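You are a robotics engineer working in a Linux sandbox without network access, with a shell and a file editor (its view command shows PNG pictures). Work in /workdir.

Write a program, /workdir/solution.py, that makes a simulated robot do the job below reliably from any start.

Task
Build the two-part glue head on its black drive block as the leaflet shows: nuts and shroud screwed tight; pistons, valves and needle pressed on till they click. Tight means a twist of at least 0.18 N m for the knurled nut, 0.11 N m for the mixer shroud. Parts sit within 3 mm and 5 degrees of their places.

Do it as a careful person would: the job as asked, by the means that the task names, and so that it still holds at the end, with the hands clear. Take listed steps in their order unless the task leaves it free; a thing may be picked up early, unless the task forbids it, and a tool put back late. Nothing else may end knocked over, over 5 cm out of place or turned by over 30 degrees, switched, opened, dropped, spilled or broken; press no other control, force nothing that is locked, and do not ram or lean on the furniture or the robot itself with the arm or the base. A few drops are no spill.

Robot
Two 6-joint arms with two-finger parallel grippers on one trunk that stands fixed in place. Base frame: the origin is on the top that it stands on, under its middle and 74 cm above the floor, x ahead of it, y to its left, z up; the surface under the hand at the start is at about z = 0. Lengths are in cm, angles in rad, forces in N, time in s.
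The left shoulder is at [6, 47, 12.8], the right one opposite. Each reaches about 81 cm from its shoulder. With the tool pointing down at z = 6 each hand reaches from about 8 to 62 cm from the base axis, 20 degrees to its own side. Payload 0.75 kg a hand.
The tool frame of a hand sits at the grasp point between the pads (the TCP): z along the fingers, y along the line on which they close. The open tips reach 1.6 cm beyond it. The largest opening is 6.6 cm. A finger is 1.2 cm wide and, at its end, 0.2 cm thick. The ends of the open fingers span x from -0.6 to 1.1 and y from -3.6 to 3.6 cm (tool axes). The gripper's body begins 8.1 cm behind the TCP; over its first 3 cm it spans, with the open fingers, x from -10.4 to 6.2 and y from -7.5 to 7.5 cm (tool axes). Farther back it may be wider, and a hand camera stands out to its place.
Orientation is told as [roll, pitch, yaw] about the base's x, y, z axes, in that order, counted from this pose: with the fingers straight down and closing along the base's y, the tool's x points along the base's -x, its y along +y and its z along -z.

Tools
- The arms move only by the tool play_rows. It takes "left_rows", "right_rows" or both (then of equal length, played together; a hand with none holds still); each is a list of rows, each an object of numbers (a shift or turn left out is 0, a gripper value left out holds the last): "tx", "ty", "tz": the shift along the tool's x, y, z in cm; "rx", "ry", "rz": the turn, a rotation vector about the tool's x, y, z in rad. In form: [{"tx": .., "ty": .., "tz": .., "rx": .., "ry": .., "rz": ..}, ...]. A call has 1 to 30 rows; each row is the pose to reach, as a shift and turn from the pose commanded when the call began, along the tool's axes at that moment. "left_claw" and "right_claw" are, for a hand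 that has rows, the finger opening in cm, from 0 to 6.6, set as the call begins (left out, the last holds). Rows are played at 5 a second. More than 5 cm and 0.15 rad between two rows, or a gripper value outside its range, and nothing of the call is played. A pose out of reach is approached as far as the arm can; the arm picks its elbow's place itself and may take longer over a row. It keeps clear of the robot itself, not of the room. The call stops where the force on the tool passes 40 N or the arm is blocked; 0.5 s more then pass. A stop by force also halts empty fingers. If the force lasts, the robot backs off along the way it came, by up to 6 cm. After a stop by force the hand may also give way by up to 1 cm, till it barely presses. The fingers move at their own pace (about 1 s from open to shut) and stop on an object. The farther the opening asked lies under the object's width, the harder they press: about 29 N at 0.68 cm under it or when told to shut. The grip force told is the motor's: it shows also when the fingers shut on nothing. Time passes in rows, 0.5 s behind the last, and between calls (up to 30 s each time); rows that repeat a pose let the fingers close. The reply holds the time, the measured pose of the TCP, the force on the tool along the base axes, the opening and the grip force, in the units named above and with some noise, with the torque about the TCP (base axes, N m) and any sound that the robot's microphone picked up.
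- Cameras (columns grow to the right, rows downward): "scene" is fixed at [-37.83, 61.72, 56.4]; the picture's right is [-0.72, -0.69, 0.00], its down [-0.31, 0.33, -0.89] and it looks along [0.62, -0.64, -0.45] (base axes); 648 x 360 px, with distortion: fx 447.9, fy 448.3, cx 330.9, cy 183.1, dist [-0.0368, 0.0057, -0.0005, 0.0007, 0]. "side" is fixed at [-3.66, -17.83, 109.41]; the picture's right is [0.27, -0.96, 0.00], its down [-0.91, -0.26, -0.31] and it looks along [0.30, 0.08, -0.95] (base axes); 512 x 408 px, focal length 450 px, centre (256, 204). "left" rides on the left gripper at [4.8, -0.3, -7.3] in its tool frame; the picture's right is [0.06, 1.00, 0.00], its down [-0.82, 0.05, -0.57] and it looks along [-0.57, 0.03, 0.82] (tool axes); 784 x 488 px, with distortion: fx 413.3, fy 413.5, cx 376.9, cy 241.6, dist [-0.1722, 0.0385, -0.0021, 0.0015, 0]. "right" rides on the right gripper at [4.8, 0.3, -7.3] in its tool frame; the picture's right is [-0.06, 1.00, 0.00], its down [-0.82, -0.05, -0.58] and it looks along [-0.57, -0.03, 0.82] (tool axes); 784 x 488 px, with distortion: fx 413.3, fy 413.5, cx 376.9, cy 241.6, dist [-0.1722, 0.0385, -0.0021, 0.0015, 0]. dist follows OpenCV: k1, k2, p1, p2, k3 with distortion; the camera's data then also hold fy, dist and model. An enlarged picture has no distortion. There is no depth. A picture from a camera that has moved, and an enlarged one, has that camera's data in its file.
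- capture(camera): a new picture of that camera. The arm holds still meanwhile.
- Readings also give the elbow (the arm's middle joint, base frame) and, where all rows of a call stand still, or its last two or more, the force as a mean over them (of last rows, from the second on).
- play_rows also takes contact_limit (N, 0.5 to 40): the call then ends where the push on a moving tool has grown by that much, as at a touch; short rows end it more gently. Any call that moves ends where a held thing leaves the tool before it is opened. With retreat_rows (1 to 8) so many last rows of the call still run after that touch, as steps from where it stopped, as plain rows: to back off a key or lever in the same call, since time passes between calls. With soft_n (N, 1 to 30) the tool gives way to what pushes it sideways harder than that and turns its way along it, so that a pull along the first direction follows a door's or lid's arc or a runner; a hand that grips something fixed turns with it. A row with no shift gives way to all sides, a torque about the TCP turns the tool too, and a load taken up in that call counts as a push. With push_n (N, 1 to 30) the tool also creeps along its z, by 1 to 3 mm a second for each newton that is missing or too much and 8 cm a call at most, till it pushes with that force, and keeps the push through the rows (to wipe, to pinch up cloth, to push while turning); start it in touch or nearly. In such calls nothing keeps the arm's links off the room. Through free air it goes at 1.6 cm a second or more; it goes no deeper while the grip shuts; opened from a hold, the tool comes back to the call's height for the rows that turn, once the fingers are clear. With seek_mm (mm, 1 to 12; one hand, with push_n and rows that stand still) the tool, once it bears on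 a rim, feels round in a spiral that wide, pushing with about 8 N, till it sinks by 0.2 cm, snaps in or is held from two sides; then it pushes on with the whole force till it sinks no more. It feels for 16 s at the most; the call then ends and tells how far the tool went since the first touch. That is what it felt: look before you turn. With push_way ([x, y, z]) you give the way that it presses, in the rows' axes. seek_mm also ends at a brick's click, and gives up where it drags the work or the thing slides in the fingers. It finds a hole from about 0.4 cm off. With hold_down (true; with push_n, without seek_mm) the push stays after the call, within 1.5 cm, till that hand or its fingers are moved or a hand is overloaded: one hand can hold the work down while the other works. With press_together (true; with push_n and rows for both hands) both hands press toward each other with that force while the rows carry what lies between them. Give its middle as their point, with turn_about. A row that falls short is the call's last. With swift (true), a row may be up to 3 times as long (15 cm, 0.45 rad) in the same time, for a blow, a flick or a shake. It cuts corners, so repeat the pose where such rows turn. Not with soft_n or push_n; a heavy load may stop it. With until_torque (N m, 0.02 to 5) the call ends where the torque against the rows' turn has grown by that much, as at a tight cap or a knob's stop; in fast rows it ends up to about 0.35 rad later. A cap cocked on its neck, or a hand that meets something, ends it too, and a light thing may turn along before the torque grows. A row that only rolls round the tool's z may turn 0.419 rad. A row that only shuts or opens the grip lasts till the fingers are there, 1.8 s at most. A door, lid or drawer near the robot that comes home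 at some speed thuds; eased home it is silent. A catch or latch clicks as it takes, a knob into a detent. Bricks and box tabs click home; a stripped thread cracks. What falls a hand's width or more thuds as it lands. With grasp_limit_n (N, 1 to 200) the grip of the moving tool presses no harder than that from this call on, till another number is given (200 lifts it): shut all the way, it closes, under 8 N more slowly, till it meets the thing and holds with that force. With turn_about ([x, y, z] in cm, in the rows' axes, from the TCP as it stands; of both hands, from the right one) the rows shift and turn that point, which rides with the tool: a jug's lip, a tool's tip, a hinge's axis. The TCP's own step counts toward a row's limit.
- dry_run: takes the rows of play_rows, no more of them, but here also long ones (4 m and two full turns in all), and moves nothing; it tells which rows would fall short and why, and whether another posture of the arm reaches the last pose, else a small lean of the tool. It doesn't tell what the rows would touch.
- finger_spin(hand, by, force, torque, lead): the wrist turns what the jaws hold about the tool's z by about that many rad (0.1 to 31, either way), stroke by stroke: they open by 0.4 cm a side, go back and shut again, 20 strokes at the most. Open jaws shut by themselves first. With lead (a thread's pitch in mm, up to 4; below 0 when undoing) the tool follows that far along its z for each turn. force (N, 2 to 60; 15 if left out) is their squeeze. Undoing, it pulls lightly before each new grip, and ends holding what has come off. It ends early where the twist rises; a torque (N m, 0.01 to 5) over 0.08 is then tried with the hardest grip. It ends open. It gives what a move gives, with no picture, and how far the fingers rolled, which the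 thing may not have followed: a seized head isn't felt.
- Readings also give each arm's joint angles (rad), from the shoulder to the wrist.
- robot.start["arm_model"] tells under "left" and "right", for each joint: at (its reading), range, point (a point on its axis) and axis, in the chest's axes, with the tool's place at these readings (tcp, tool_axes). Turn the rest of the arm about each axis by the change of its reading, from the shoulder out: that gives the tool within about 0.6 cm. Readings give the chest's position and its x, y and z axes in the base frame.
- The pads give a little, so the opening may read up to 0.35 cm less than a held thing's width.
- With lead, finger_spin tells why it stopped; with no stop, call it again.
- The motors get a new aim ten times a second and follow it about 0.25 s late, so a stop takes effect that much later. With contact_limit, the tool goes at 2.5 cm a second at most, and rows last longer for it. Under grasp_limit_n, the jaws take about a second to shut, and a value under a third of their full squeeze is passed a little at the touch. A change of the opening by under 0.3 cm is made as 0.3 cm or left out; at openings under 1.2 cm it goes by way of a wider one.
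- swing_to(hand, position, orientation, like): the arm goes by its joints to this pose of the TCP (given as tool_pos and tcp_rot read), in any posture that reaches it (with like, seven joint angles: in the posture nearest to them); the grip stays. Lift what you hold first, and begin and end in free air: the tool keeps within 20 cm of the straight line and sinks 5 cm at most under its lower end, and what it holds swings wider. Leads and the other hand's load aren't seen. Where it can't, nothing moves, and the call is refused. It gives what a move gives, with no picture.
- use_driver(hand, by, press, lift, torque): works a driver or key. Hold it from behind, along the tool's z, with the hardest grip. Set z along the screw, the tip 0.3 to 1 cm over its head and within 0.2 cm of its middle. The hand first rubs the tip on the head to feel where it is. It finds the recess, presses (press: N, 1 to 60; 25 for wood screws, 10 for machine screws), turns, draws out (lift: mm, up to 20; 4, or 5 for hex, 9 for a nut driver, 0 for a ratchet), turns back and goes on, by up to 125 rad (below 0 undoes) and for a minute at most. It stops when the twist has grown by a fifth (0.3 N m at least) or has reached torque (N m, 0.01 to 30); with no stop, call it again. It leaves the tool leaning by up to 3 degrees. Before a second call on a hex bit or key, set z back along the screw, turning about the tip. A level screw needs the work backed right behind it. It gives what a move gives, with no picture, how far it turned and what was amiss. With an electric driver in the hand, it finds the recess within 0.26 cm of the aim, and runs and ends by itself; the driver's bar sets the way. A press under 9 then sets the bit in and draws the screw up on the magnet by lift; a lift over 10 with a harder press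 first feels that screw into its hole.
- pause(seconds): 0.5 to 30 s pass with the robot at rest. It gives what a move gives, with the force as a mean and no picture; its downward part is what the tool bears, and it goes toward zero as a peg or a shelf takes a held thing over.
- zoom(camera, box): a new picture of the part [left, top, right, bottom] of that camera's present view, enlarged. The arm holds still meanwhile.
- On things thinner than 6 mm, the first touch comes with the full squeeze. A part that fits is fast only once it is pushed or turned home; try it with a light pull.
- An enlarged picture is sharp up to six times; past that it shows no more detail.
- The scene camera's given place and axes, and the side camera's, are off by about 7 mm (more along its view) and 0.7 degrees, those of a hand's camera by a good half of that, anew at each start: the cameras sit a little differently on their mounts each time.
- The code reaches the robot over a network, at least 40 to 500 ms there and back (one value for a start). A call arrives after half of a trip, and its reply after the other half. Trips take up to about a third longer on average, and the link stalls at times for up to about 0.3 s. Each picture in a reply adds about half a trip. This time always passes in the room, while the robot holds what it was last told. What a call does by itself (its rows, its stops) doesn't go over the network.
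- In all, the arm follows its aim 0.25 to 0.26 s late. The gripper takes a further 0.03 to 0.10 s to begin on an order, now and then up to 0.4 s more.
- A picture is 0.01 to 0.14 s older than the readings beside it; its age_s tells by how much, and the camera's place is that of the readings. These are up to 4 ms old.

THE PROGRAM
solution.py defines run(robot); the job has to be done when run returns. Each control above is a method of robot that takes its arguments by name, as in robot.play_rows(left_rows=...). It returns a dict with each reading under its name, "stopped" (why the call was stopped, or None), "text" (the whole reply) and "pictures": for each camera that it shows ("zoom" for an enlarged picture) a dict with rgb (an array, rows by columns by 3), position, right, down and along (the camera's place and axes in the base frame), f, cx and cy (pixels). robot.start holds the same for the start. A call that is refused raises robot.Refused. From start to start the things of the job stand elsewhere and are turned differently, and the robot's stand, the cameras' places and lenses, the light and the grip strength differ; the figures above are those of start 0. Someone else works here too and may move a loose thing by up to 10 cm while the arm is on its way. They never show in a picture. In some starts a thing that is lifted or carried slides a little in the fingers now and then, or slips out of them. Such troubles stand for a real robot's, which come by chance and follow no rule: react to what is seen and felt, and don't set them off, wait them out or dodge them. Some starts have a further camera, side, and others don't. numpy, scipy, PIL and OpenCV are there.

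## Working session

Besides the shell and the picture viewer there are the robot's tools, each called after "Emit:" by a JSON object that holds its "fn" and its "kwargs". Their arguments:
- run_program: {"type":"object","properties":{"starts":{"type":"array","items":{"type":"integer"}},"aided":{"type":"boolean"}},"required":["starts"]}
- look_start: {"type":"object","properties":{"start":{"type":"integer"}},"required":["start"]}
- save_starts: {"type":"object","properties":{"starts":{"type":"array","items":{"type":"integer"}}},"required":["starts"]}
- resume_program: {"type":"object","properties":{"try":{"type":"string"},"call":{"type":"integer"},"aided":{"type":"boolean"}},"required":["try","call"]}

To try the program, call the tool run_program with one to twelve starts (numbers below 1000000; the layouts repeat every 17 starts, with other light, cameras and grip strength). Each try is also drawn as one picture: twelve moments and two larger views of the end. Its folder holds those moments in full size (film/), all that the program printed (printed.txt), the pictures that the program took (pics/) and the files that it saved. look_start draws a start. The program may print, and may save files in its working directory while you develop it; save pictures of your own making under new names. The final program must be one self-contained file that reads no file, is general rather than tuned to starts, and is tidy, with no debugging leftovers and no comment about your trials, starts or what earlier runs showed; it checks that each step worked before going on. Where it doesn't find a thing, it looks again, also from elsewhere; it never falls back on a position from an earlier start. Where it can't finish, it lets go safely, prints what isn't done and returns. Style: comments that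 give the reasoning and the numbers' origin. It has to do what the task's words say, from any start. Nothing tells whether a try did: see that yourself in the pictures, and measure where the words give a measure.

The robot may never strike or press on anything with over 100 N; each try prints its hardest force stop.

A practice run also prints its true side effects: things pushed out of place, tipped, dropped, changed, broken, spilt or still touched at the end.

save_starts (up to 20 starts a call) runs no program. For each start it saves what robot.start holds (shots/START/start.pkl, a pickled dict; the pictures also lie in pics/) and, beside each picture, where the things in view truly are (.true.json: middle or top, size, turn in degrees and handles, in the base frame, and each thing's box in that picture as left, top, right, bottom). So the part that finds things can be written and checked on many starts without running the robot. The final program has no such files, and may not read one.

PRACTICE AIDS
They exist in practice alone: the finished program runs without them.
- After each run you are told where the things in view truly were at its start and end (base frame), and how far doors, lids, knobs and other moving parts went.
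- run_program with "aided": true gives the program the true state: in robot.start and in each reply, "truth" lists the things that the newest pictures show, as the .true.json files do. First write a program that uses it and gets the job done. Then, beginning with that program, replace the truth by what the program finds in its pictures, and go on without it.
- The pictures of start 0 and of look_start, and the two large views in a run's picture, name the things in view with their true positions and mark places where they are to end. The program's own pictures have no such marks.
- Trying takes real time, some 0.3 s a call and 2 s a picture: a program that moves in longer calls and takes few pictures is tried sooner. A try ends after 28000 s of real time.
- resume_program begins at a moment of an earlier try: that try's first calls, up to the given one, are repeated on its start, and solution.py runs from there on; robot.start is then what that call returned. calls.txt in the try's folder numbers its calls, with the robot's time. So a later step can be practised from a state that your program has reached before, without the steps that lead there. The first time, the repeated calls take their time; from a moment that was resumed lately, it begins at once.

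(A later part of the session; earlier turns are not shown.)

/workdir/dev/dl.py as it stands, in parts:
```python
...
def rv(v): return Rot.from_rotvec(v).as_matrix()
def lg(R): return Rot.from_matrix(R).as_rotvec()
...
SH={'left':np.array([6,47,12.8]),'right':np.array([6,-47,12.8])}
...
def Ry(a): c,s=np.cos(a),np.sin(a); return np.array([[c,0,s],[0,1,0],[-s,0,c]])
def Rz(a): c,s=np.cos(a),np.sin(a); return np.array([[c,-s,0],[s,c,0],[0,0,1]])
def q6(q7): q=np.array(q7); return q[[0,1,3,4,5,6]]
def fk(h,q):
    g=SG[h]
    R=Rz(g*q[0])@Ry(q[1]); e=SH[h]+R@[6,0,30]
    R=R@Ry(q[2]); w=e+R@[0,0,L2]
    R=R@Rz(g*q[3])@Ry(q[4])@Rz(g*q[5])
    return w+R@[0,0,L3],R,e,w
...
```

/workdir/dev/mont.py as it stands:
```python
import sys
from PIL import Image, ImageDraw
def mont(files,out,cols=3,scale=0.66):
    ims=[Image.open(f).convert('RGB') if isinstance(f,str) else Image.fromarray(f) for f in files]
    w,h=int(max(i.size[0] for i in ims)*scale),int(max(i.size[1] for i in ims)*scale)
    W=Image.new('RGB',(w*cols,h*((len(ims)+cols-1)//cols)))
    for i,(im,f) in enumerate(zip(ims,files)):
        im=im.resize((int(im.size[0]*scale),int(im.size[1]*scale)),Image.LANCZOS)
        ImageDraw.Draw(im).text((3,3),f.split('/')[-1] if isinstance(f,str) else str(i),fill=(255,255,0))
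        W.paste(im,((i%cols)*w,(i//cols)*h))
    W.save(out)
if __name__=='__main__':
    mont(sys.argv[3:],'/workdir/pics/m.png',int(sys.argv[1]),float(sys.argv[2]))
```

```bash
cd /workdir; cat > dev/vis0.py <<'EOF'
"""first parametric edge fitter, used to measure shapes"""
import numpy as np, cv2, json
from PIL import Image
from dl import rv, lg
class View:
    def __init__(s,pic):
        s.rgb=np.asarray(pic['rgb']); s.img=cv2.GaussianBlur(s.rgb.astype(np.float32),(0,0),0.7)
        s.f=np.array([pic['f'],pic.get('fy',pic['f'])]); s.c=np.array([pic['cx'],pic['cy']])
        s.d=pic.get('dist'); R=np.array([pic['right'],pic['down'],pic['along']],float).T
        u,_,v=np.linalg.svd(R); s.R=u@v; s.t=np.array(pic['position'],float); s.H,s.W=s.rgb.shape[:2]
        s.mask=np.ones((s.H,s.W),bool)
    def px(s,X):
        z=np.maximum(X[:,2],0.5); x=X[:,0]/z; y=X[:,1]/z
        if s.d is not None:
            k1,k2,p1,p2,_=s.d; r=x*x+y*y; g=1+k1*r+k2*r*r
            x,y=x*g+2*p1*x*y+p2*(r+2*x*x), y*g+p1*(r+2*y*y)+2*p2*x*y
        return np.c_[x,y]*s.f+s.c
def load(base):
    P=json.load(open(base+'.json')); P['rgb']=np.array(Image.open(base+'.png').convert('RGB')); v=View(P); v.name=base; return v
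def lathe_edges(prof,c,xy=(0,0),n=None,crease=()):
    """prof: (r,z) bottom to top. returns P,T,ok"""
    prof=np.array(prof,float); o=np.array([xy[0],xy[1],0.]); c=c-o
    rho=np.hypot(c[0],c[1]); ph=np.arctan2(c[1],c[0]); Ps=[];Ts=[];oks=[]
    pr=np.vstack([[0,prof[0,1]],prof,[0,prof[-1,1]]]); d=np.diff(pr,axis=0); nr=np.c_[d[:,1],-d[:,0]]
    a=np.linspace(0,2*np.pi,32,endpoint=False); e=np.c_[np.cos(a),np.sin(a),0*a]
    for i,(r,z) in enumerate(prof):
        P=e*r+[0,0,z]; v=c-P; vr=(v*e).sum(1)
        f0=vr*nr[i,0]+v[:,2]*nr[i,1]>0; f1=vr*nr[i+1,0]+v[:,2]*nr[i+1,1]>0
        convex=d[i,0]*d[i+1,1]-d[i,1]*d[i+1,0]>1e-9
        ok=((f0!=f1)&convex)|((f0&f1)&(i in crease))
        Ps.append(P);Ts.append(np.c_[-e[:,1],e[:,0],0*a]);oks.append(ok)
    for (r0,z0),(r1,z1) in zip(prof[:-1],prof[1:]):
        m=10; u=(np.arange(m)+.5)/m; dz=z1-z0
        k=(r0+(r1-r0)*(c[2]-z0)/(dz if abs(dz)>1e-3 else 1e-3))/rho
        for sg in(1,-1):
            b=ph+sg*np.arccos(np.clip(k,-1,1)); E=np.array([np.cos(b),np.sin(b),0])
            A=E*r0+[0,0,z0];B=E*r1+[0,0,z1]
            Ps.append(A+u[:,None]*(B-A));Ts.append(np.tile(B-A+[0,0,1e-9],(m,1)));oks.append(np.full(m,abs(k)<1 and dz>0.25)&((np.arange(m)%2==0)|(dz>1.2)))
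    return np.vstack(Ps)+o,np.vstack(Ts),np.concatenate(oks)
def lathe_hides(prof,c,P,xy=(0,0),eps=0.03):
    prof=np.array(prof,float); o=np.array([xy[0],xy[1],0.]); c=c-o; D=P-o-c; out=np.zeros(len(P),bool)
    dd=D[:,0]**2+D[:,1]**2+1e-9; tc=-(c[0]*D[:,0]+c[1]*D[:,1])/dd; dz=np.where(abs(D[:,2])<1e-6,1e-6,D[:,2])
    for (r0,z0),(r1,z1) in zip(prof[:-1],prof[1:]):
        if z1-z0<0.05: continue
        ta=(z0+.01-c[2])/dz; tb=(z1-.01-c[2])/dz; lo=np.maximum(np.minimum(ta,tb),0); hi=np.minimum(np.maximum(ta,tb),1)
        for t in(lo,hi,np.clip(tc,lo,hi)):
            X=c+t[:,None]*D
            out|=(lo<hi)&(np.hypot(X[:,0],X[:,1])<r0+(r1-r0)*(X[:,2]-z0)/(z1-z0)-eps)
    return out
def box_edges(hx,hy,z0,z1,ch,c,bottom=False):
    Ps=[];Ts=[];oks=[]
    for ax,sg in((0,1),(0,-1),(1,1),(1,-1)):
        h,w=(hx,hy) if ax==0 else (hy,hx); m=40 if ax==0 else 16; u=np.linspace(-1,1,m)*(w-0.5)
        n=np.zeros(3);n[ax]=sg;t=np.zeros(3);t[1-ax]=1;Z=np.array([0,0,1.])
        top=n*(h-ch)+Z*z1; low=n*h+Z*(z1-ch); ft=c[2]>z1; fc=(c-top)@(n+Z)>0; fs=(c-low)@n>0
        for A,ok in((top,ft and not fc),(low,fc),(n*h+Z*z0,fs and bottom)):
            Ps.append(A+u[:,None]*t);Ts.append(np.tile(t,(m,1)));oks.append(np.full(m,ok))
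    return np.vstack(Ps),np.vstack(Ts),np.concatenate(oks)
def box_hides(hx,hy,z0,z1,c,P,eps=0.12):
    lo=np.array([-hx+eps,-hy+eps,z0]);hi=np.array([hx-eps,hy-eps,z1-eps]);D=P-c;D=np.where(abs(D)<1e-9,1e-9,D)
    a=(lo-c)/D;b=(hi-c)/D
    return np.maximum(np.minimum(a,b).max(1),0)<np.minimum(np.maximum(a,b).min(1),1)
def square_edges(C,U,V,c):
    C,U,V=map(lambda x:np.array(x,float),(C,U,V)); u=np.linspace(-.7,.7,5)[:,None]; n=np.cross(U,V); n/=np.linalg.norm(n)
    P=np.vstack([C+U+u*V,C-U+u*V,C+V+u*U,C-V+u*U]); T=np.vstack([np.tile(V,(10,1)),np.tile(U,(10,1))])
    return P,T,np.full(20,(c-C)@n>0.25*np.linalg.norm(c-C))
def ring_edges(C,r,c,n=16):
    a=np.linspace(0,2*np.pi,n,endpoint=False)
    return np.c_[np.cos(a),np.sin(a),0*a]*r+C,np.c_[-np.sin(a),np.cos(a),0*a],np.full(n,c[2]>C[2])
def cat(E): return [np.concatenate([e[i] for e in E]) for i in range(3)]
def search(v,p,n,K):
    s=np.arange(-K-1,K+2,dtype=np.float32); t=np.c_[-n[:,1],n[:,0]]; prof=0
    for o in(-1.5,0,1.5):
        m=(p+o*t)[:,None,:]+s[None,:,None]*n[:,None,:]
        prof=prof+cv2.remap(v.img,m.astype(np.float32),None,cv2.INTER_LINEAR,borderMode=cv2.BORDER_REPLICATE)/3
    g=np.linalg.norm(prof[:,2:]-prof[:,:-2],axis=2); mean=prof.mean((1,2))[:,None]
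    a,b,c=g[:,:-2],g[:,1:-1],g[:,2:]; pk=(b>a)&(b>=c)
    off=s[2:-2]+np.clip(.5*(a-c)/np.minimum(a-2*b+c,-1e-6),-.5,.5)
    w=b/(mean+40); w=pk*w*w/(w*w+.15**2)
    return off,w
def measure(v,R,t,P,T,ok,K):
    X=P@R.T+t; p=v.px(X); T=T/np.linalg.norm(T,axis=1)[:,None]; d=v.px(X+0.01*T@R.T)-p
    n=np.c_[d[:,1],-d[:,0]]/(np.linalg.norm(d,axis=1)[:,None]+1e-12)
    ok=ok&(X[:,2]>2)&(p[:,0]>3)&(p[:,0]<v.W-4)&(p[:,1]>3)&(p[:,1]<v.H-4)&(np.hypot(X[:,0],X[:,1])<1.6*X[:,2])
    i=np.flatnonzero(ok); i=i[v.mask[p[i,1].astype(int),p[i,0].astype(int)]]
    if len(i)==0: return i,p[i],n[i],np.zeros((0,1)),np.zeros((0,1))
    off,w=search(v,p[i],n[i],K)
    return i,p[i],n[i],off,w
def soft(off,w,sig):
    k=w*np.exp(-.5*(off/sig)**2); S=k.sum(1)
    return (k*off).sum(1)/(S+1e-9), S/(S+0.1)
def draw(v,p,q=None,k=1,im=None):
    if im is None: im=cv2.resize(v.rgb,None,fx=k,fy=k,interpolation=cv2.INTER_CUBIC)
    for j,x in enumerate(p):
        cv2.circle(im,tuple(np.round((x*k+(k-1)/2)*8).astype(int)),8,(255,0,255) if q is not None and q[j]<.4 else (255,255,0),-1,cv2.LINE_AA,3)
    return im
EOF
cat > dev/blockfit.py <<'EOF'
import sys,glob,pickle; sys.path.insert(0,'/workdir/dev')
from vis0 import *
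from dl import *
from mont import mont
np.set_printoptions(precision=2,suppress=True,linewidth=160)
D0=dict(px=4.2,py=9.5,pz=.8,pc=.1,kx=2.5,ky=7.6,kz=3.2,kc=.15,ty=6.4,tr=.6,hz=8.3,t2=.4,t2z=10.2,t3=.3,tz=11.65,ay=2.1,by=2.1,ar=.7,br=.6,qz=4.5,a2=.4,b2=.3,rz=5.45,sx=3.4,sy=8.7,sr=.45,sz=1.,ly=2.1,lz=2.0,lh=.7)
def block(d,c):
    Ls=[]
    for g in(1,-1): Ls.append(([(d['tr'],d['kz']),(d['tr'],d['hz']),(d['t2'],d['hz']),(d['t2'],d['t2z']),(d['t3'],d['t2z']),(d['t3'],d['tz']-.1),(d['t3']-.1,d['tz'])],(0,g*d['ty']),(0,1)))
    for y,r,r2 in((d['ay'],d['ar'],d['a2']),(-d['by'],d['br'],d['b2'])): Ls.append(([(r,d['kz']),(r,d['qz']),(r2,d['qz']),(r2,d['rz']-.12),(r2-.12,d['rz'])],(0,y),(1,)))
    E=[lathe_edges(p,c,xy,crease=cr) for p,xy,cr in Ls]
    E+=[box_edges(d['px'],d['py'],0,d['pz'],d['pc'],c),box_edges(d['kx'],d['ky'],d['pz'],d['kz'],d['kc'],c,True)]
    for g in(1,-1):
        E.append(square_edges([-d['kx'],g*d['ly'],d['lz']],[0,0,d['lh']],[0,d['lh'],0],c))
        for k in(1,-1): E.append(ring_edges(np.array([k*d['sx'],g*d['sy'],d['sz']]),d['sr']*.5,c,8))
    P,T,ok=cat(E)
    return P,T,ok,Ls
def blockvis(d,c):
    P,T,ok,Ls=block(d,c)
    for p,xy,_ in Ls: ok&=~lathe_hides(p,c,P,xy)
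    ok&=~box_hides(d['kx'],d['ky'],0,d['kz'],c,P)
    return P,T,ok
def fingermask(v):
    m=np.ones((v.H,v.W),np.uint8)
    if v.d is not None and v.W==784:
        cv2.fillPoly(m,[np.array([[0,235],[235,150],[250,205],[150,488],[0,488]]),np.array([[784,265],[505,150],[490,205],[600,488],[784,488]])],0)
    v.mask=m>0
def fitpose(v,R,t,model,sigs):
    for sig in sigs:
        P,T,ok=model(-R.T@t); i,p,n,off,w=measure(v,R,t,P,T,ok,int(3*sig+3)); X=P[i]@R.T+t; c0=X.mean(0); r=np.zeros(len(i)); x=np.zeros(6)
        J=np.stack([((v.px(X+1e-3*(np.eye(3)[k] if k<3 else np.cross(np.eye(3)[k-3],X-c0)))-p)*n).sum(1)*1e3 for k in range(6)],1)
        for it in range(4):
            e,q=soft(off-(J@x)[:,None],w,sig)
            x+=np.linalg.solve(J.T@(J*q[:,None])+np.diag([1,1,1,100,100,100])*sig**2*.3,J.T@(q*e))
        R=rv(x[3:])@R; t=rv(x[3:])@(t-c0)+c0+x[:3]
    return R,t,q.mean(),p,q
if __name__=='__main__':
    fs=[f[:-4] for f in sorted(glob.glob('runs/005_start1/pics/*.png')) if '/000' not in f]
    B=np.array([25,8,0.]); out=[];ims=[]
    for f in fs:
        v=load(f); fingermask(v); R=v.R.T; t=R@(B-v.t); best=None
        g=cv2.GaussianBlur(v.img,(0,0),2.5); gm=np.sqrt((cv2.Sobel(g,-1,1,0)**2+cv2.Sobel(g,-1,0,1)**2).sum(2)); gm=gm/(gm+60)
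        P,T,ok=blockvis(D0,-R.T@t); P=P[ok]; c=[]
        for dx in np.arange(-3.5,3.6,.25):
            for dy in np.arange(-3.5,3.6,.25):
                for a in (-.08,-.04,0,.04,.08):
                    p=v.px((P@Rz(a).T+[dx,dy,0])@R.T+t).astype(int); k=(p[:,0]>=0)&(p[:,0]<v.W)&(p[:,1]>=0)&(p[:,1]<v.H); p=p[k]
                    c.append((((gm[p[:,1],p[:,0]]-.25)*v.mask[p[:,1],p[:,0]]).sum(),dx,dy,a))
        c.sort(reverse=True)
        for _,dx,dy,a in c[:60:5]:
            r=fitpose(v,R@Rz(a),t+R@[dx,dy,0],lambda c:blockvis(D0,c),(6,5,4,3,2,1.5,1,1))
            if best is None or r[4].sum()>best[4].sum(): best=r
        R2,t2,q,p,qq=best; Rw=R2.T; tw=B-R2.T@t2
        print(f[-9:],round(q,2),len(p),tw-v.t,np.degrees(lg(Rw@v.R.T)))
        out.append((f,R2,t2,q)); ims.append(draw(v,p,qq))
    pickle.dump(out,open('dev/poses005.pkl','wb')); mont(ims[:12:2]+ims[11::3],'pics/m.png',3,.66)
EOF
time python3 dev/blockfit.py
```

```text
/003_left 0.83 469 [ 0.12  0.34 -0.57] [-1.44 -3.77 -3.39]
/007_left 0.82 536 [ 0.    0.61 -0.74] [-1.76 -3.02 -2.94]
/010_left 0.81 692 [-0.48  0.7  -0.83] [-2.03 -2.77 -2.03]
/014_left 0.83 410 [-0.74  0.57 -0.83] [-1.75 -3.14 -1.7 ]
/017_left 0.79 600 [-0.01  0.23 -0.31] [-1.63 -3.27 -3.54]
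/021_left 0.78 583 [ 0.05  0.3  -0.22] [-0.95 -3.9  -3.26]
/024_left 0.53 502 [-1.05  3.83  0.  ] [-1.83 -3.5   1.32]
/028_left 0.76 474 [ 0.08  0.41 -0.44] [-1.38 -3.16 -4.04]
/031_left 0.75 530 [-0.16  0.05 -0.11] [-1.78 -3.43 -3.48]
/035_left 0.84 712 [ 0.27  0.52 -0.64] [-1.44 -3.54 -2.96]
040_right 0.85 605 [ 0.03  1.29 -0.25] [ 0.58 -0.3  -0.64]
044_right 0.81 723 [-0.04  1.46 -0.35] [ 0.51 -0.62 -0.76]
047_right 0.83 461 [ 0.12  1.46 -0.46] [ 0.5  -0.69 -0.72]
051_right 0.75 478 [ 0.2   1.49 -0.44] [ 0.23 -0.97 -1.  ]
054_right 0.8 686 [ 0.    1.21 -0.34] [ 0.37 -0.29 -0.44]
058_right 0.81 694 [-0.24  1.11 -0.18] [ 0.78 -0.81 -0.97]
061_right 0.8 447 [ 0.18  1.11 -0.44] [ 0.9  -0.3  -0.86]
065_right 0.79 611 [-0.09  1.32 -0.23] [ 0.61 -0.47 -0.73]
068_right 0.79 478 [ 0.11  1.08 -0.23] [ 0.22 -0.35 -0.48]
072_right 0.85 719 [-0.05  1.49 -0.16] [ 0.55 -0.41 -0.67]
real	0m25.663s
user	0m25.453s
sys	0m0.180s
```

View /workdir/pics/m.png

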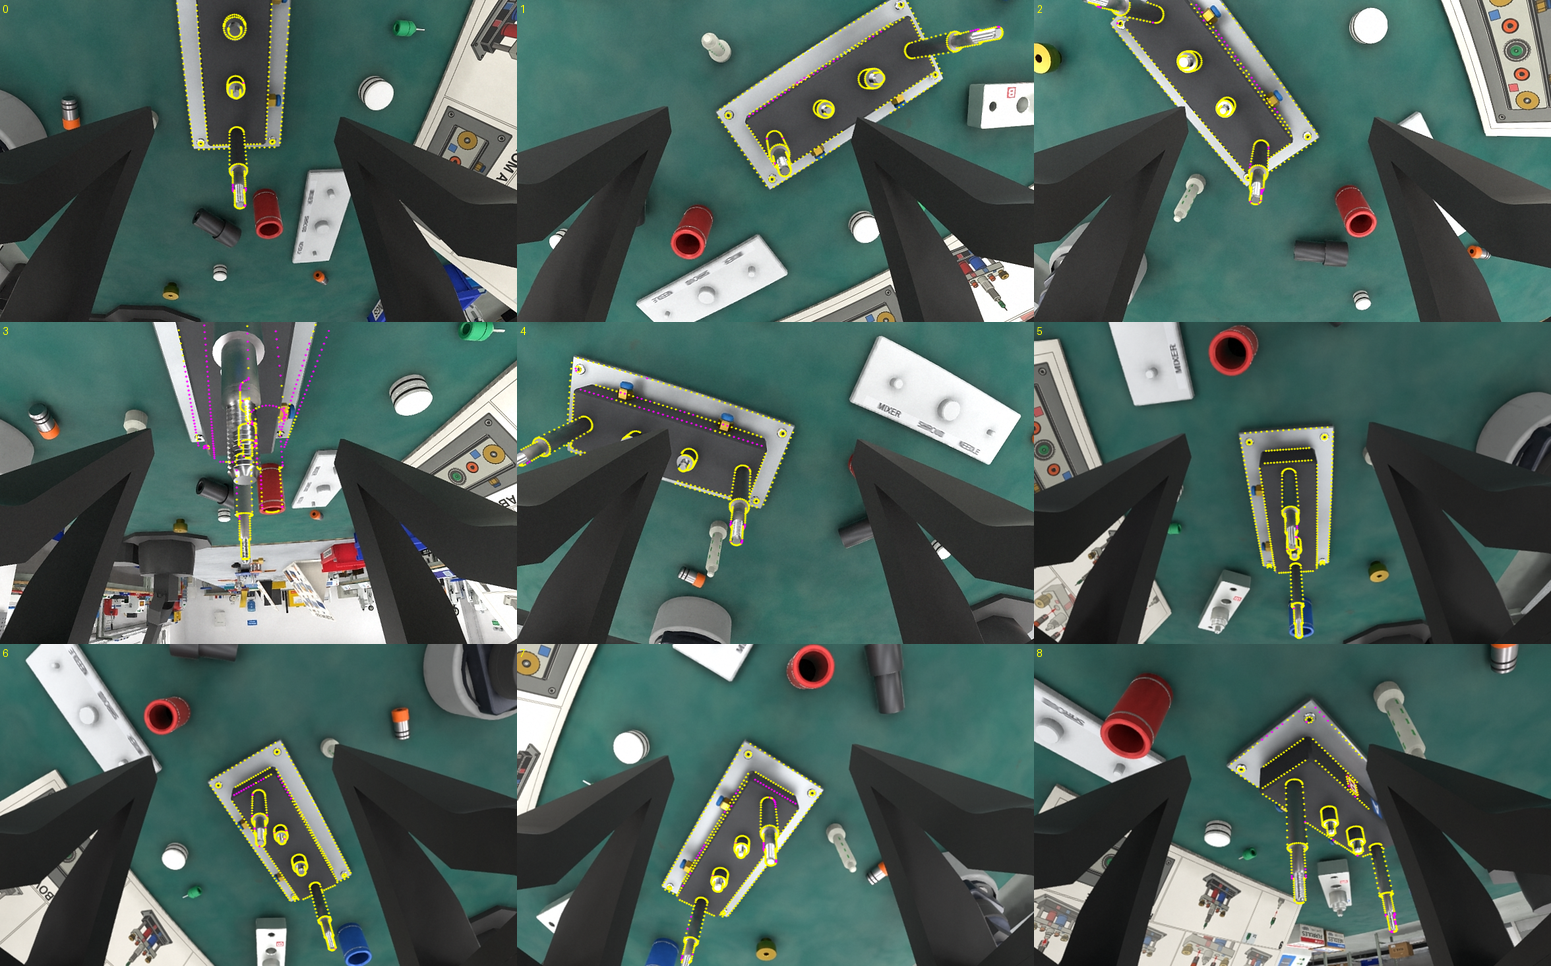

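```bash
cd /workdir; cat > dev/kin1.py <<'EOF'
import sys,glob,pickle; sys.path.insert(0,'/workdir/dev')
from vis0 import *
from dl import *
from scipy.optimize import least_squares
np.set_printoptions(precision=2,suppress=True,linewidth=160)
def captures(run):
    L=pickle.load(open(run+'/log.pkl','rb')); fs=[f[:-4] for f in sorted(glob.glob(run+'/pics/*.png')) if '/000' not in f]
    out={};last={};i=0
    for n,k,d in L:
        last.update(d)
        if n in('capture','zoom'): out[fs[i]]=(k['camera'],dict(last),d); i+=1
    return out
def mount(h):
    g=1 if h=='left' else -1
    R=np.array([[.06*g,.998,0],[-.816,.049*g,-.575],[-.5745,.0345*g,.818]]).T; u,_,v=np.linalg.svd(R); return u@v,np.array([4.77,-.27*g,-7.32])
def campose(h,q,x):
    p,R,_,_=fk(h,q+x[:6]); Rm,tm=mount(h)
    Rb=rv(x[15:18]); p=Rb@(p-SH[h])+SH[h]+x[6:9]; R=Rb@R
    return R@rv(x[12:15])@Rm, p+R@(tm+x[9:12])
if __name__=='__main__':
    C=captures('runs/005_start1'); poses=[p for p in pickle.load(open('dev/poses005.pkl','rb')) if p[3]>.7]; X={}
    for h in('left','right'):
      for name,sig in(('joints',[.1]*6+[1e-4]*3+[.4]*3+[.007]*3+[1e-5]*3),('joints+shift',[.1]*6+[5]*3+[.4]*3+[.007]*3+[1e-5]*3),('all',[.1]*6+[5]*3+[.4]*3+[.007]*3+[.1]*3)):
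        D=[(q6(C[f][1][h+'_joint angles']),R.T,np.array([25,8,0])-R.T@t) for f,R,t,_ in poses if C[f][0]==h]
        def res(x):
            r=[]
            for q,R,t in D:
                Rp,tp=campose(h,q,x); r+=[(tp-t+np.cross(lg(Rp@R.T),[25,8,4]-t))/.05,lg(Rp@R.T)/.003]
            return np.r_[np.concatenate(r),x/sig]
        s=least_squares(res,np.zeros(18)); r=s.fun[:-18].reshape(-1,6)
        print(h,name,'dq',np.degrees(s.x[:6]),'shift',s.x[6:9],'mount',s.x[9:12],np.degrees(s.x[12:15]),'base',np.degrees(s.x[15:]),'rms',r[:,:3].std(0)*.05,np.degrees(r[:,3:].std(0)*.003))
        if name=='joints+shift': X[h]=s.x
    pickle.dump(X,open('dev/kin1.pkl','wb'))
EOF
python3 dev/kin1.py
```

```text
left joints dq [ 0.68 -2.13  2.52 -2.36 -2.96 -2.14] shift [-0.  0.  0.] mount [-0.09  0.06  0.8 ] [-0.44  0.    0.01] base [-0.  0. -0.] rms [0.11 0.11 0.23] [0.13 0.17 0.14]
left joints+shift dq [ 1.01 -0.28  0.27 -2.23 -2.82 -1.84] shift [-0.05  0.99 -0.09] mount [-0.01  0.    0.36] [-0.46  0.16  0.01] base [ 0.  0. -0.] rms [0.05 0.03 0.06] [0.12 0.13 0.12]
left all dq [ 0.31 -2.89  0.49 -2.32 -2.92 -2.23] shift [-0.38  0.81  0.02] mount [-0.03  0.03  0.43] [-0.58  0.15  0.01] base [ 2.23  1.16 -0.31] rms [0.05 0.03 0.05] [0.11 0.08 0.1 ]
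right joints dq [ 0.27  2.03 -1.94 -0.1  -0.96  0.9 ] shift [ 0.  0. -0.] mount [-0.03  0.3  -0.39] [-0.08  0.02 -0.02] base [-0. -0.  0.] rms [0.12 0.18 0.23] [0.26 0.32 0.17]
right joints+shift dq [-0.71  0.47 -0.16 -0.2  -0.75 -0.02] shift [-0.48  1.22 -0.17] mount [ 0.05  0.15 -0.19] [-0.03 -0.4  -0.01] base [-0. -0. -0.] rms [0.04 0.09 0.06] [0.17 0.17 0.16]
right all dq [-0.19  1.33 -0.2   0.05 -0.72  0.28] shift [-0.18  1.09 -0.25] mount [ 0.05  0.14 -0.23] [-0.21 -0.38 -0.01] base [ 0.61 -0.81 -0.19] rms [0.03 0.08 0.07] [0.12 0.14 0.16]
```

```bash
cd /workdir; cat > dev/ba.py <<'EOF'
import sys,glob,pickle; sys.path.insert(0,'/workdir/dev')
from vis0 import *
from dl import *
import kin1, blockfit
from mont import mont
np.set_printoptions(precision=3,suppress=True,linewidth=160)
def lathe_model(prof,crease=(),rings=(),top=()):
    def f(c):
        E=[lathe_edges(prof,c,crease=crease)]
        for r,z in rings:
            P,T,ok=ring_edges(np.array([0,0,z]),r,c,32); E.append((P,T,((c-P)[:,:2]*P[:,:2]).sum(1)>0.2*r*np.linalg.norm(c)))
        for r,z in top:
            P,T,ok=ring_edges(np.array([0,0,z]),r,c,20); E.append((P,T,ok if z>.1 else ~ok))
        return cat(E)
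    return f,lambda c,P:lathe_hides(prof,c,P)
def m_block(d):
    def hide(c,P):
        o=box_hides(d['kx'],d['ky'],0,d['kz'],c,P)
        for p,xy,_ in blockfit.block(d,c)[3]: o|=lathe_hides(p,c,P,xy)
        return o
    return (lambda c:blockfit.block(d,c)[:3]),hide
def m_barrel(d):
    R,H,c=d['R'],d['H'],d['c']
    return lathe_model([(R-c,0),(R,c),(R,H-c),(R-c,H)],(2,),[(R,d['z0']),(R,d['z1']),(R,d['z2']),(R,d['z3'])],[(d['ri'],H)])
def m_piston(d):
    R,H,c=d['R'],d['H'],d['c']
    return lathe_model([(R-d['c0'],0),(R,d['c0']),(R,H-c),(R-c,H)],(2,),[(R,d['z0']),(R,d['z1']),(R,d['z2']),(R,d['z3'])])
def m_nut(d): return lathe_model([(d['r'],0),(d['r'],d['z']),(d['R'],d['z']),(d['R'],d['H'])],(3,),(),[(d['ri'],d['H'])])
def m_valve(d):
    r,R,H=d['r'],d['R'],d['H']
    return lathe_model([(r-d['c0'],0),(r,d['c0']),(r,d['z']),(R,d['z']),(R,H-d['c']),(R-d['c'],H)],(3,),[(r,d['z0']),(r,d['z1']),(r,d['z2']),(r,d['z3'])],[(d['ri'],H)])
def m_shroud(d): return lathe_model([(d['R'],0),(d['R'],d['z']),(d['r'],d['z']),(d['r'],d['H'])],(0,1,3),(),[(d['rb'],0),(d['ri'],d['H'])])
def m_mixer(d): return lathe_model([(d['R'],0),(d['R'],d['z0']),(d['r'],d['z1']),(d['r'],d['z2']),(d['t'],d['z3']),(d['t'],d['H']-d['c']),(d['t']-d['c'],d['H'])],(1,5))
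def m_needle(d): return lathe_model([(d['R'],0),(d['R'],d['z0']),(d['r'],d['z1']),(d['t'],d['z1']),(d['t'],d['H'])],(0,))
def m_manifold(d):
    prof=[(d['R'],d['h']),(d['R'],d['z0']),(d['r'],d['z0']),(d['r'],d['z1']),(d['t'],d['z1']),(d['t'],d['H']-d['c']),(d['t']-d['c'],d['H'])]
    def f(c):
        E=[lathe_edges(prof,c,crease=(1,3)),box_edges(d['x'],d['y'],0,d['h'],d['ch'],c,True)]
        for g in(1,-1):
            E+=[square_edges([-d['lx'],g*d['ly'],d['h']],[d['lh'],0,0],[0,d['lh'],0],c),square_edges([-d['x'],g*d['sy'],d['sz']],[0,0,d['sh']],[0,d['sh'],0],c),
                ring_edges(np.array([0,g*d['vy'],d['h']]),d['vr'],c,24),ring_edges(np.array([0,g*d['ty'],d['h']-.1]),d['tr'],c,16)]
        return cat(E)
    return f,lambda c,P:lathe_hides(prof,c,P)|box_hides(d['x'],d['y'],0,d['h'],c,P)
def m_peg(d):
    def f(c): return box_edges(d['x'],d['y'],0,d['h'],.1,c,False)
    return f,lambda c,P:box_hides(d['x'],d['y'],0,d['h'],c,P)
S={'block':(m_block,dict(blockfit.D0)),
 'resin':(m_barrel,dict(R=1.8,H=5,c=.08,z0=.6,z1=.72,z2=4.28,z3=4.4,ri=1.55)),
 'hard':(m_barrel,dict(R=1.4,H=5,c=.08,z0=.6,z1=.72,z2=4.28,z3=4.4,ri=1.15)),
 'lp':(m_piston,dict(R=1.35,H=1.8,c=.15,c0=.05,z0=.35,z1=.55,z2=1.15,z3=1.35)),
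 'sp':(m_piston,dict(R=.95,H=1.8,c=.15,c0=.05,z0=.35,z1=.55,z2=1.15,z3=1.35)),
 'nut':(m_nut,dict(r=.8,z=.8,R=1.3,H=2.1,ri=.35)),
 'valve':(m_valve,dict(r=.7,R=.75,H=2.9,z=1.9,c=.06,c0=.15,z0=.35,z1=.5,z2=.8,z3=.95,ri=.3)),
 'shroud':(m_shroud,dict(R=1.4,r=1.05,z=2.4,H=5.6,rb=1.1,ri=.6)),
 'mixer':(m_mixer,dict(R=.85,r=.5,t=.28,z0=1.0,z1=1.3,z2=5.7,z3=5.8,H=6.7,c=.1)),
 'needle':(m_needle,dict(R=.6,r=.15,t=.06,z0=1.2,z1=1.8,H=2.7)),
 'manifold':(m_manifold,dict(x=2,y=7.6,h=2.4,ch=.08,R=1.3,z0=4.0,r=1.,z1=5.,t=.4,H=6,c=.15,lx=1.15,ly=4.5,lh=.5,sy=2.1,sz=1.2,sh=.7,vy=2.9,vr=.8,ty=6.4,tr=.42)),
 'peg':(m_peg,dict(x=2.8,y=8.5,h=.8))}
def lying(c,a,tilt,H):
    R=Rz(a)@Ry(np.radians(tilt)); return R,np.array(c)-R[:,2]*H/2
I=np.eye(3)
O=[['block',I,[25,7,0]],['resin',I,[24.3,27.1,0]],['hard',I,[27.6,-9.9,0]],['manifold',Rz(np.radians(-119-90)),[36.1,24.6,0]],['mixer',I,[16.4,.7,0]],['lp',I,[37.3,3.2,0]],['sp',I,[21.5,-24.3,0]],['nut',I,[13.5,18.4,0]],['nut',I,[13.3,-29,0]],['peg',I,[35,-14.5,0]],
  ['valve',*lying([37.5,-28,.73],0,88,2.9)],['valve',*lying([9,2,.73],0,88,2.9)],['shroud',*lying([21.8,-13.3,1.35],0,95,5.6)],['needle',*lying([39.3,9,.6],0,90,2.7)]]
O=[[n,np.array(R),np.array(t,float)] for n,R,t in O]
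def samples(o,Rw,tw,models):
    """edges of object o seen from the camera, with visibility"""
    n,R,t=o; P,T,ok=models[n][0](R.T@(tw-t)); W=P@R.T+t
    for n2,R2,t2 in O:
        if np.linalg.norm(t2-t)<22: ok=ok&~models[n2][1](R2.T@(tw-t2),(W-t2)@R2)
    return P,T,ok
def build(): return {k:f(d) for k,(f,d) in S.items()}
def step(views,cams,sig,shape=True,show=None):
    models=build(); names=[(k,a) for k in S for a in S[k][1]] if shape else []
    nc=len(cams); no=len(O); N=6*nc+6*no+len(names); rows=[]
    pert={(k,a):S[k][0]({**S[k][1],a:S[k][1][a]+1e-3}) for k,a in names}
    for v,ci in views:
        Rw,tw=cams[ci]; im=None
        for oi,o in enumerate(O):
            n,R,t=o; Rc=Rw.T@R; tc=Rw.T@(t-tw)
            if tc[2]<3 or tc[2]>45: continue
            u=v.px(tc[None])[0]; m=v.f[0]*12/tc[2]
            if not(-m<u[0]<v.W+m and -m<u[1]<v.H+m): continue
            P,T,ok=samples(o,Rw,tw,models); sg=sig*max(1,v.f[0]/900)
            i,p,nn,off,w=measure(v,Rc,tc,P,T,ok,int(3*sg+3))
            if len(i)<8: continue
            X=P[i]@Rc.T+tc; G=np.stack([((v.px(X+1e-3*I[k])-p)*nn).sum(1)*1e3 for k in range(3)],1); Gw=G@Rw.T; Wp=P[i]@R.T+t
            J=[-Gw,-np.cross(Wp-tw,Gw),Gw,np.cross(Wp-t,Gw)]; idx=list(range(6*ci,6*ci+6))+list(range(6*nc+6*oi,6*nc+6*oi+6))
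            for j,(k,a) in enumerate(names):
                if k==n: J.append((((pert[k,a][0](R.T@(tw-t))[0][i]-P[i])*1e3@R.T)*Gw).sum(1)[:,None]); idx.append(6*nc+6*no+j)
            dens=min(1,(v.f[0]/tc[2])/40)
            rows.append((np.hstack(J),idx,off,w,sg,dens))
            if show is not None: im=draw(v,p,soft(off,w,sg)[1],im=im)
        if show is not None and im is not None: show[v.name]=im
    x=np.zeros(N); A0=np.zeros((N,N)); b0=np.zeros(N)
    for ci in range(nc): A0[range(6*ci,6*ci+6),range(6*ci,6*ci+6)]=[100]*3+[4e4]*3
    for oi,(n,R,t) in enumerate(O):
        k=6*nc+6*oi; stand=R[2,2]>.9
        d=np.array([30,30,1e7 if stand else 1e3,1e9 if stand else 1e2,1e9 if stand else 1e2,1e2]); 
        if 0<oi<10: d[:2]=1/.03**2*30; b0[k:k+2]=d[:2]*(T0[oi][:2]-t[:2])
        A0[range(k,k+6),range(k,k+6)]=d
        if not stand:
            H=S[n][1]['H']; a=R[:,2]*H/2; Jc=np.hstack([I,-np.cross(I,a).T@I*-1*-1]); Jc=np.hstack([I,np.cross(I,a).T]); Wt=1/.03**2*30
            A0[k:k+6,k:k+6]+=Wt*Jc.T@Jc; b0[k:k+6]+=Wt*Jc.T@(T0[oi]-t-a)
    for j,(k,a) in enumerate(names): A0[6*nc+6*no+j,6*nc+6*no+j]=300
    for it in range(4):
        A=A0.copy(); b=b0-A0@x; Q=[]
        for J,idx,off,w,sg,dens in rows:
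            e,q=soft(off-(J@x[idx])[:,None],w,sg); Q.append(q); q=q*dens/sg**2
            A[np.ix_(idx,idx)]+=J.T@(J*q[:,None]); b[idx]+=J.T@(q*e)
        x+=np.linalg.solve(A,b)
    for ci in range(nc): cams[ci]=(rv(x[6*ci+3:6*ci+6])@cams[ci][0],cams[ci][1]+x[6*ci:6*ci+3])
    for oi,o in enumerate(O): k=6*nc+6*oi; o[1]=rv(x[k+3:k+6])@o[1]; o[2]=o[2]+x[k:k+3]
    for j,(k,a) in enumerate(names): S[k][1][a]+=x[6*nc+6*no+j]
    return np.concatenate(Q).mean()
T0=[t+(R[:,2]*S[n][1]['H']/2 if R[2,2]<.9 else 0) for n,R,t in O]
if __name__=='__main__':
    X=pickle.load(open('dev/kin1.pkl','rb')); views=[];cams=[];meta=[]
    for run in('runs/005_start1','runs/007_start1'):
        for f,(h,st,d) in kin1.captures(run).items():
            if h not in X: continue
            v=load(f)
            if 'zoom' not in f:
                blockfit.fingermask(v); R,t=kin1.campose(h,q6(st[h+'_joint angles']),X[h]); cams.append((R,t-[0,1,0])); meta.append((f,h,st)); v0=v
            else:
                yy,xx=np.mgrid[:v.H,:v.W]; p=v0.px(np.c_[(xx.ravel()-v.c[0])/v.f[0],(yy.ravel()-v.c[1])/v.f[0],np.ones(xx.size)]).astype(int)
                v.mask=v0.mask[np.clip(p[:,1],0,487),np.clip(p[:,0],0,783)].reshape(v.H,v.W)
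            views.append((v,len(cams)-1))
    lie=O[10:]; del O[10:]
    for sig in(6,4,3,2): print(sig,step(views,cams,sig,False))
    M=build()
    for o,c in zip(lie,T0[10:]):
        best=[]; tilt=np.degrees(np.arccos(o[1][2,2]))
        for a in np.radians(np.arange(0,360,6)):
            o[1:]=lying(c,a,tilt,S[o[0]][1]['H']); sc=0
            for v,ci in views:
                Rw,tw=cams[ci]; tc=Rw.T@(o[2]-tw)
                if not 3<tc[2]<35: continue
                P,T,ok=M[o[0]][0](o[1].T@(tw-o[2])); i,p,nn,off,w=measure(v,Rw.T@o[1],tc,P,T,ok,10)
                if len(i): sc+=(soft(off,w,2.)[1]-.3).sum()
            best.append((sc,a))
        o[1:]=lying(c,max(best)[1],tilt,S[o[0]][1]['H']); print(o[0],np.degrees(max(best)[1])); O.append(o)
    for sig in(3,2.5,2,2,1.5,1.5,1.2,1,1): print(sig,step(views,cams,sig))
    show={}; step(views,cams,1,show=show)
    for k in S: print(k,{a:round(float(b),2) for a,b in S[k][1].items()})
    for (n,R,t),t0 in zip(O,T0): print(n,t,t-t0,np.degrees(np.arctan2(R[1,0],R[0,0])).round(1),np.degrees(np.arccos(R[2,2])).round(1))
    pickle.dump((cams,meta,O,{k:S[k][1] for k in S},show),open('dev/ba.pkl','wb'))
    mont([show[k] for k in show if 'zoom' in k and not k.endswith('032_zoom')][:15],'pics/m.png',4,.62)
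EOF
time python3 dev/ba.py
```

```text
6 0.9021550062706467
4 0.8914656531016977
3 0.8805227579406257
2 0.8537231889471218
valve 126.0
valve 258.0
shroud 138.0
needle 0.0
3 0.8863617384132468
2.5 0.8774876201016932
2 0.8646960535067308
2 0.8659604245146411
1.5 0.8473733708428202
1.5 0.8475169703419624
1.2 0.8297042821862066
1 0.81109420272944
1 0.8107003455978633
block {'px': 4.26, 'py': 9.47, 'pz': 0.93, 'pc': 0.29, 'kx': 2.49, 'ky': 7.6, 'kz': 3.36, 'kc': 0.18, 'ty': 6.41, 'tr': 0.59, 'hz': 8.38, 't2': 0.39, 't2z': 9.91, 't3': 0.28, 'tz': 11.59, 'ay': 2.1, 'by': 2.1, 'ar': 0.74, 'br': 0.64, 'qz': 4.57, 'a2': 0.34, 'b2': 0.23, 'rz': 5.56, 'sx': 3.4, 'sy': 8.6, 'sr': 0.35, 'sz': 1.03, 'ly': 1.96, 'lz': 2.01, 'lh': 0.63}
resin {'R': 1.8, 'H': 4.98, 'c': 0.06, 'z0': 0.69, 'z1': 0.69, 'z2': 4.38, 'z3': 4.38, 'ri': 1.54}
hard {'R': 1.4, 'H': 5.0, 'c': 0.06, 'z0': 0.58, 'z1': 0.58, 'z2': 4.41, 'z3': 4.41, 'ri': 1.12}
lp {'R': 1.36, 'H': 1.8, 'c': 0.21, 'c0': 0.41, 'z0': 0.36, 'z1': 0.57, 'z2': 1.15, 'z3': 1.38}
sp {'R': 0.96, 'H': 1.81, 'c': 0.17, 'c0': 0.05, 'z0': 0.39, 'z1': 0.59, 'z2': 1.19, 'z3': 1.4}
nut {'r': 0.74, 'z': 0.88, 'R': 1.25, 'H': 2.06, 'ri': 0.32}
valve {'r': 0.68, 'R': 0.76, 'H': 2.85, 'z': 1.83, 'c': 0.06, 'c0': 0.05, 'z0': 0.22, 'z1': 0.38, 'z2': 0.68, 'z3': 0.84, 'ri': 0.29}
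shroud {'R': 1.34, 'r': 1.06, 'z': 2.4, 'H': 5.59, 'rb': 1.14, 'ri': 0.61}
mixer {'R': 0.86, 'r': 0.52, 't': 0.27, 'z0': 1.02, 'z1': 1.66, 'z2': 5.81, 'z3': 5.8, 'H': 6.72, 'c': 0.13}
needle {'R': 0.6, 'r': 0.18, 't': -0.0, 'z0': 1.29, 'z1': 1.75, 'H': 2.66}
manifold {'x': 1.99, 'y': 7.55, 'h': 2.45, 'ch': 0.07, 'R': 1.26, 'z0': 4.25, 'r': 0.89, 'z1': 5.07, 't': 0.26, 'H': 5.95, 'c': -0.01, 'lx': 1.17, 'ly': 4.27, 'lh': 0.79, 'sy': 2.09, 'sz': 1.2, 'sh': 0.69, 'vy': 2.89, 'vr': 0.8, 'ty': 6.38, 'tr': 0.43}
peg {'x': 2.8, 'y': 8.53, 'h': 0.74}
block [24.51   7.001  0.   ] [-0.49   0.001  0.   ] 0.0 0.0
resin [24.291 27.095 -0.   ] [-0.009 -0.005 -0.   ] -0.0 0.0
hard [27.603 -9.906 -0.   ] [ 0.003 -0.006 -0.   ] 0.0 0.0
manifold [36.107 24.61   0.   ] [0.007 0.01  0.   ] 151.5 0.0
mixer [16.365  0.706  0.   ] [-0.035  0.006  0.   ] 0.0 0.0
lp [37.295  3.195 -0.   ] [-0.005 -0.005 -0.   ] -0.0 0.0
sp [ 21.499 -24.281   0.   ] [-0.001  0.019  0.   ] -0.0 0.0
nut [13.52  18.404  0.   ] [0.02  0.004 0.   ] -0.0 0.0
nut [ 13.302 -29.011  -0.   ] [ 0.002 -0.011 -0.   ] -0.0 0.0
peg [ 35.01  -14.504  -0.   ] [ 0.01  -0.004 -0.   ] -0.0 0.0
valve [ 38.319 -29.153   0.689] [ 0.819 -1.153 -0.041] 126.2 88.4
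valve [9.351 3.376 0.672] [ 0.351  1.376 -0.058] -102.2 88.1
shroud [ 23.91  -15.11    1.613] [ 2.11  -1.81   0.263] -42.2 95.4
needle [37.975  8.978  0.514] [-1.325 -0.022 -0.086] 0.9 85.9
real	1m26.954s
user	1m28.094s
sys	0m0.638s
```

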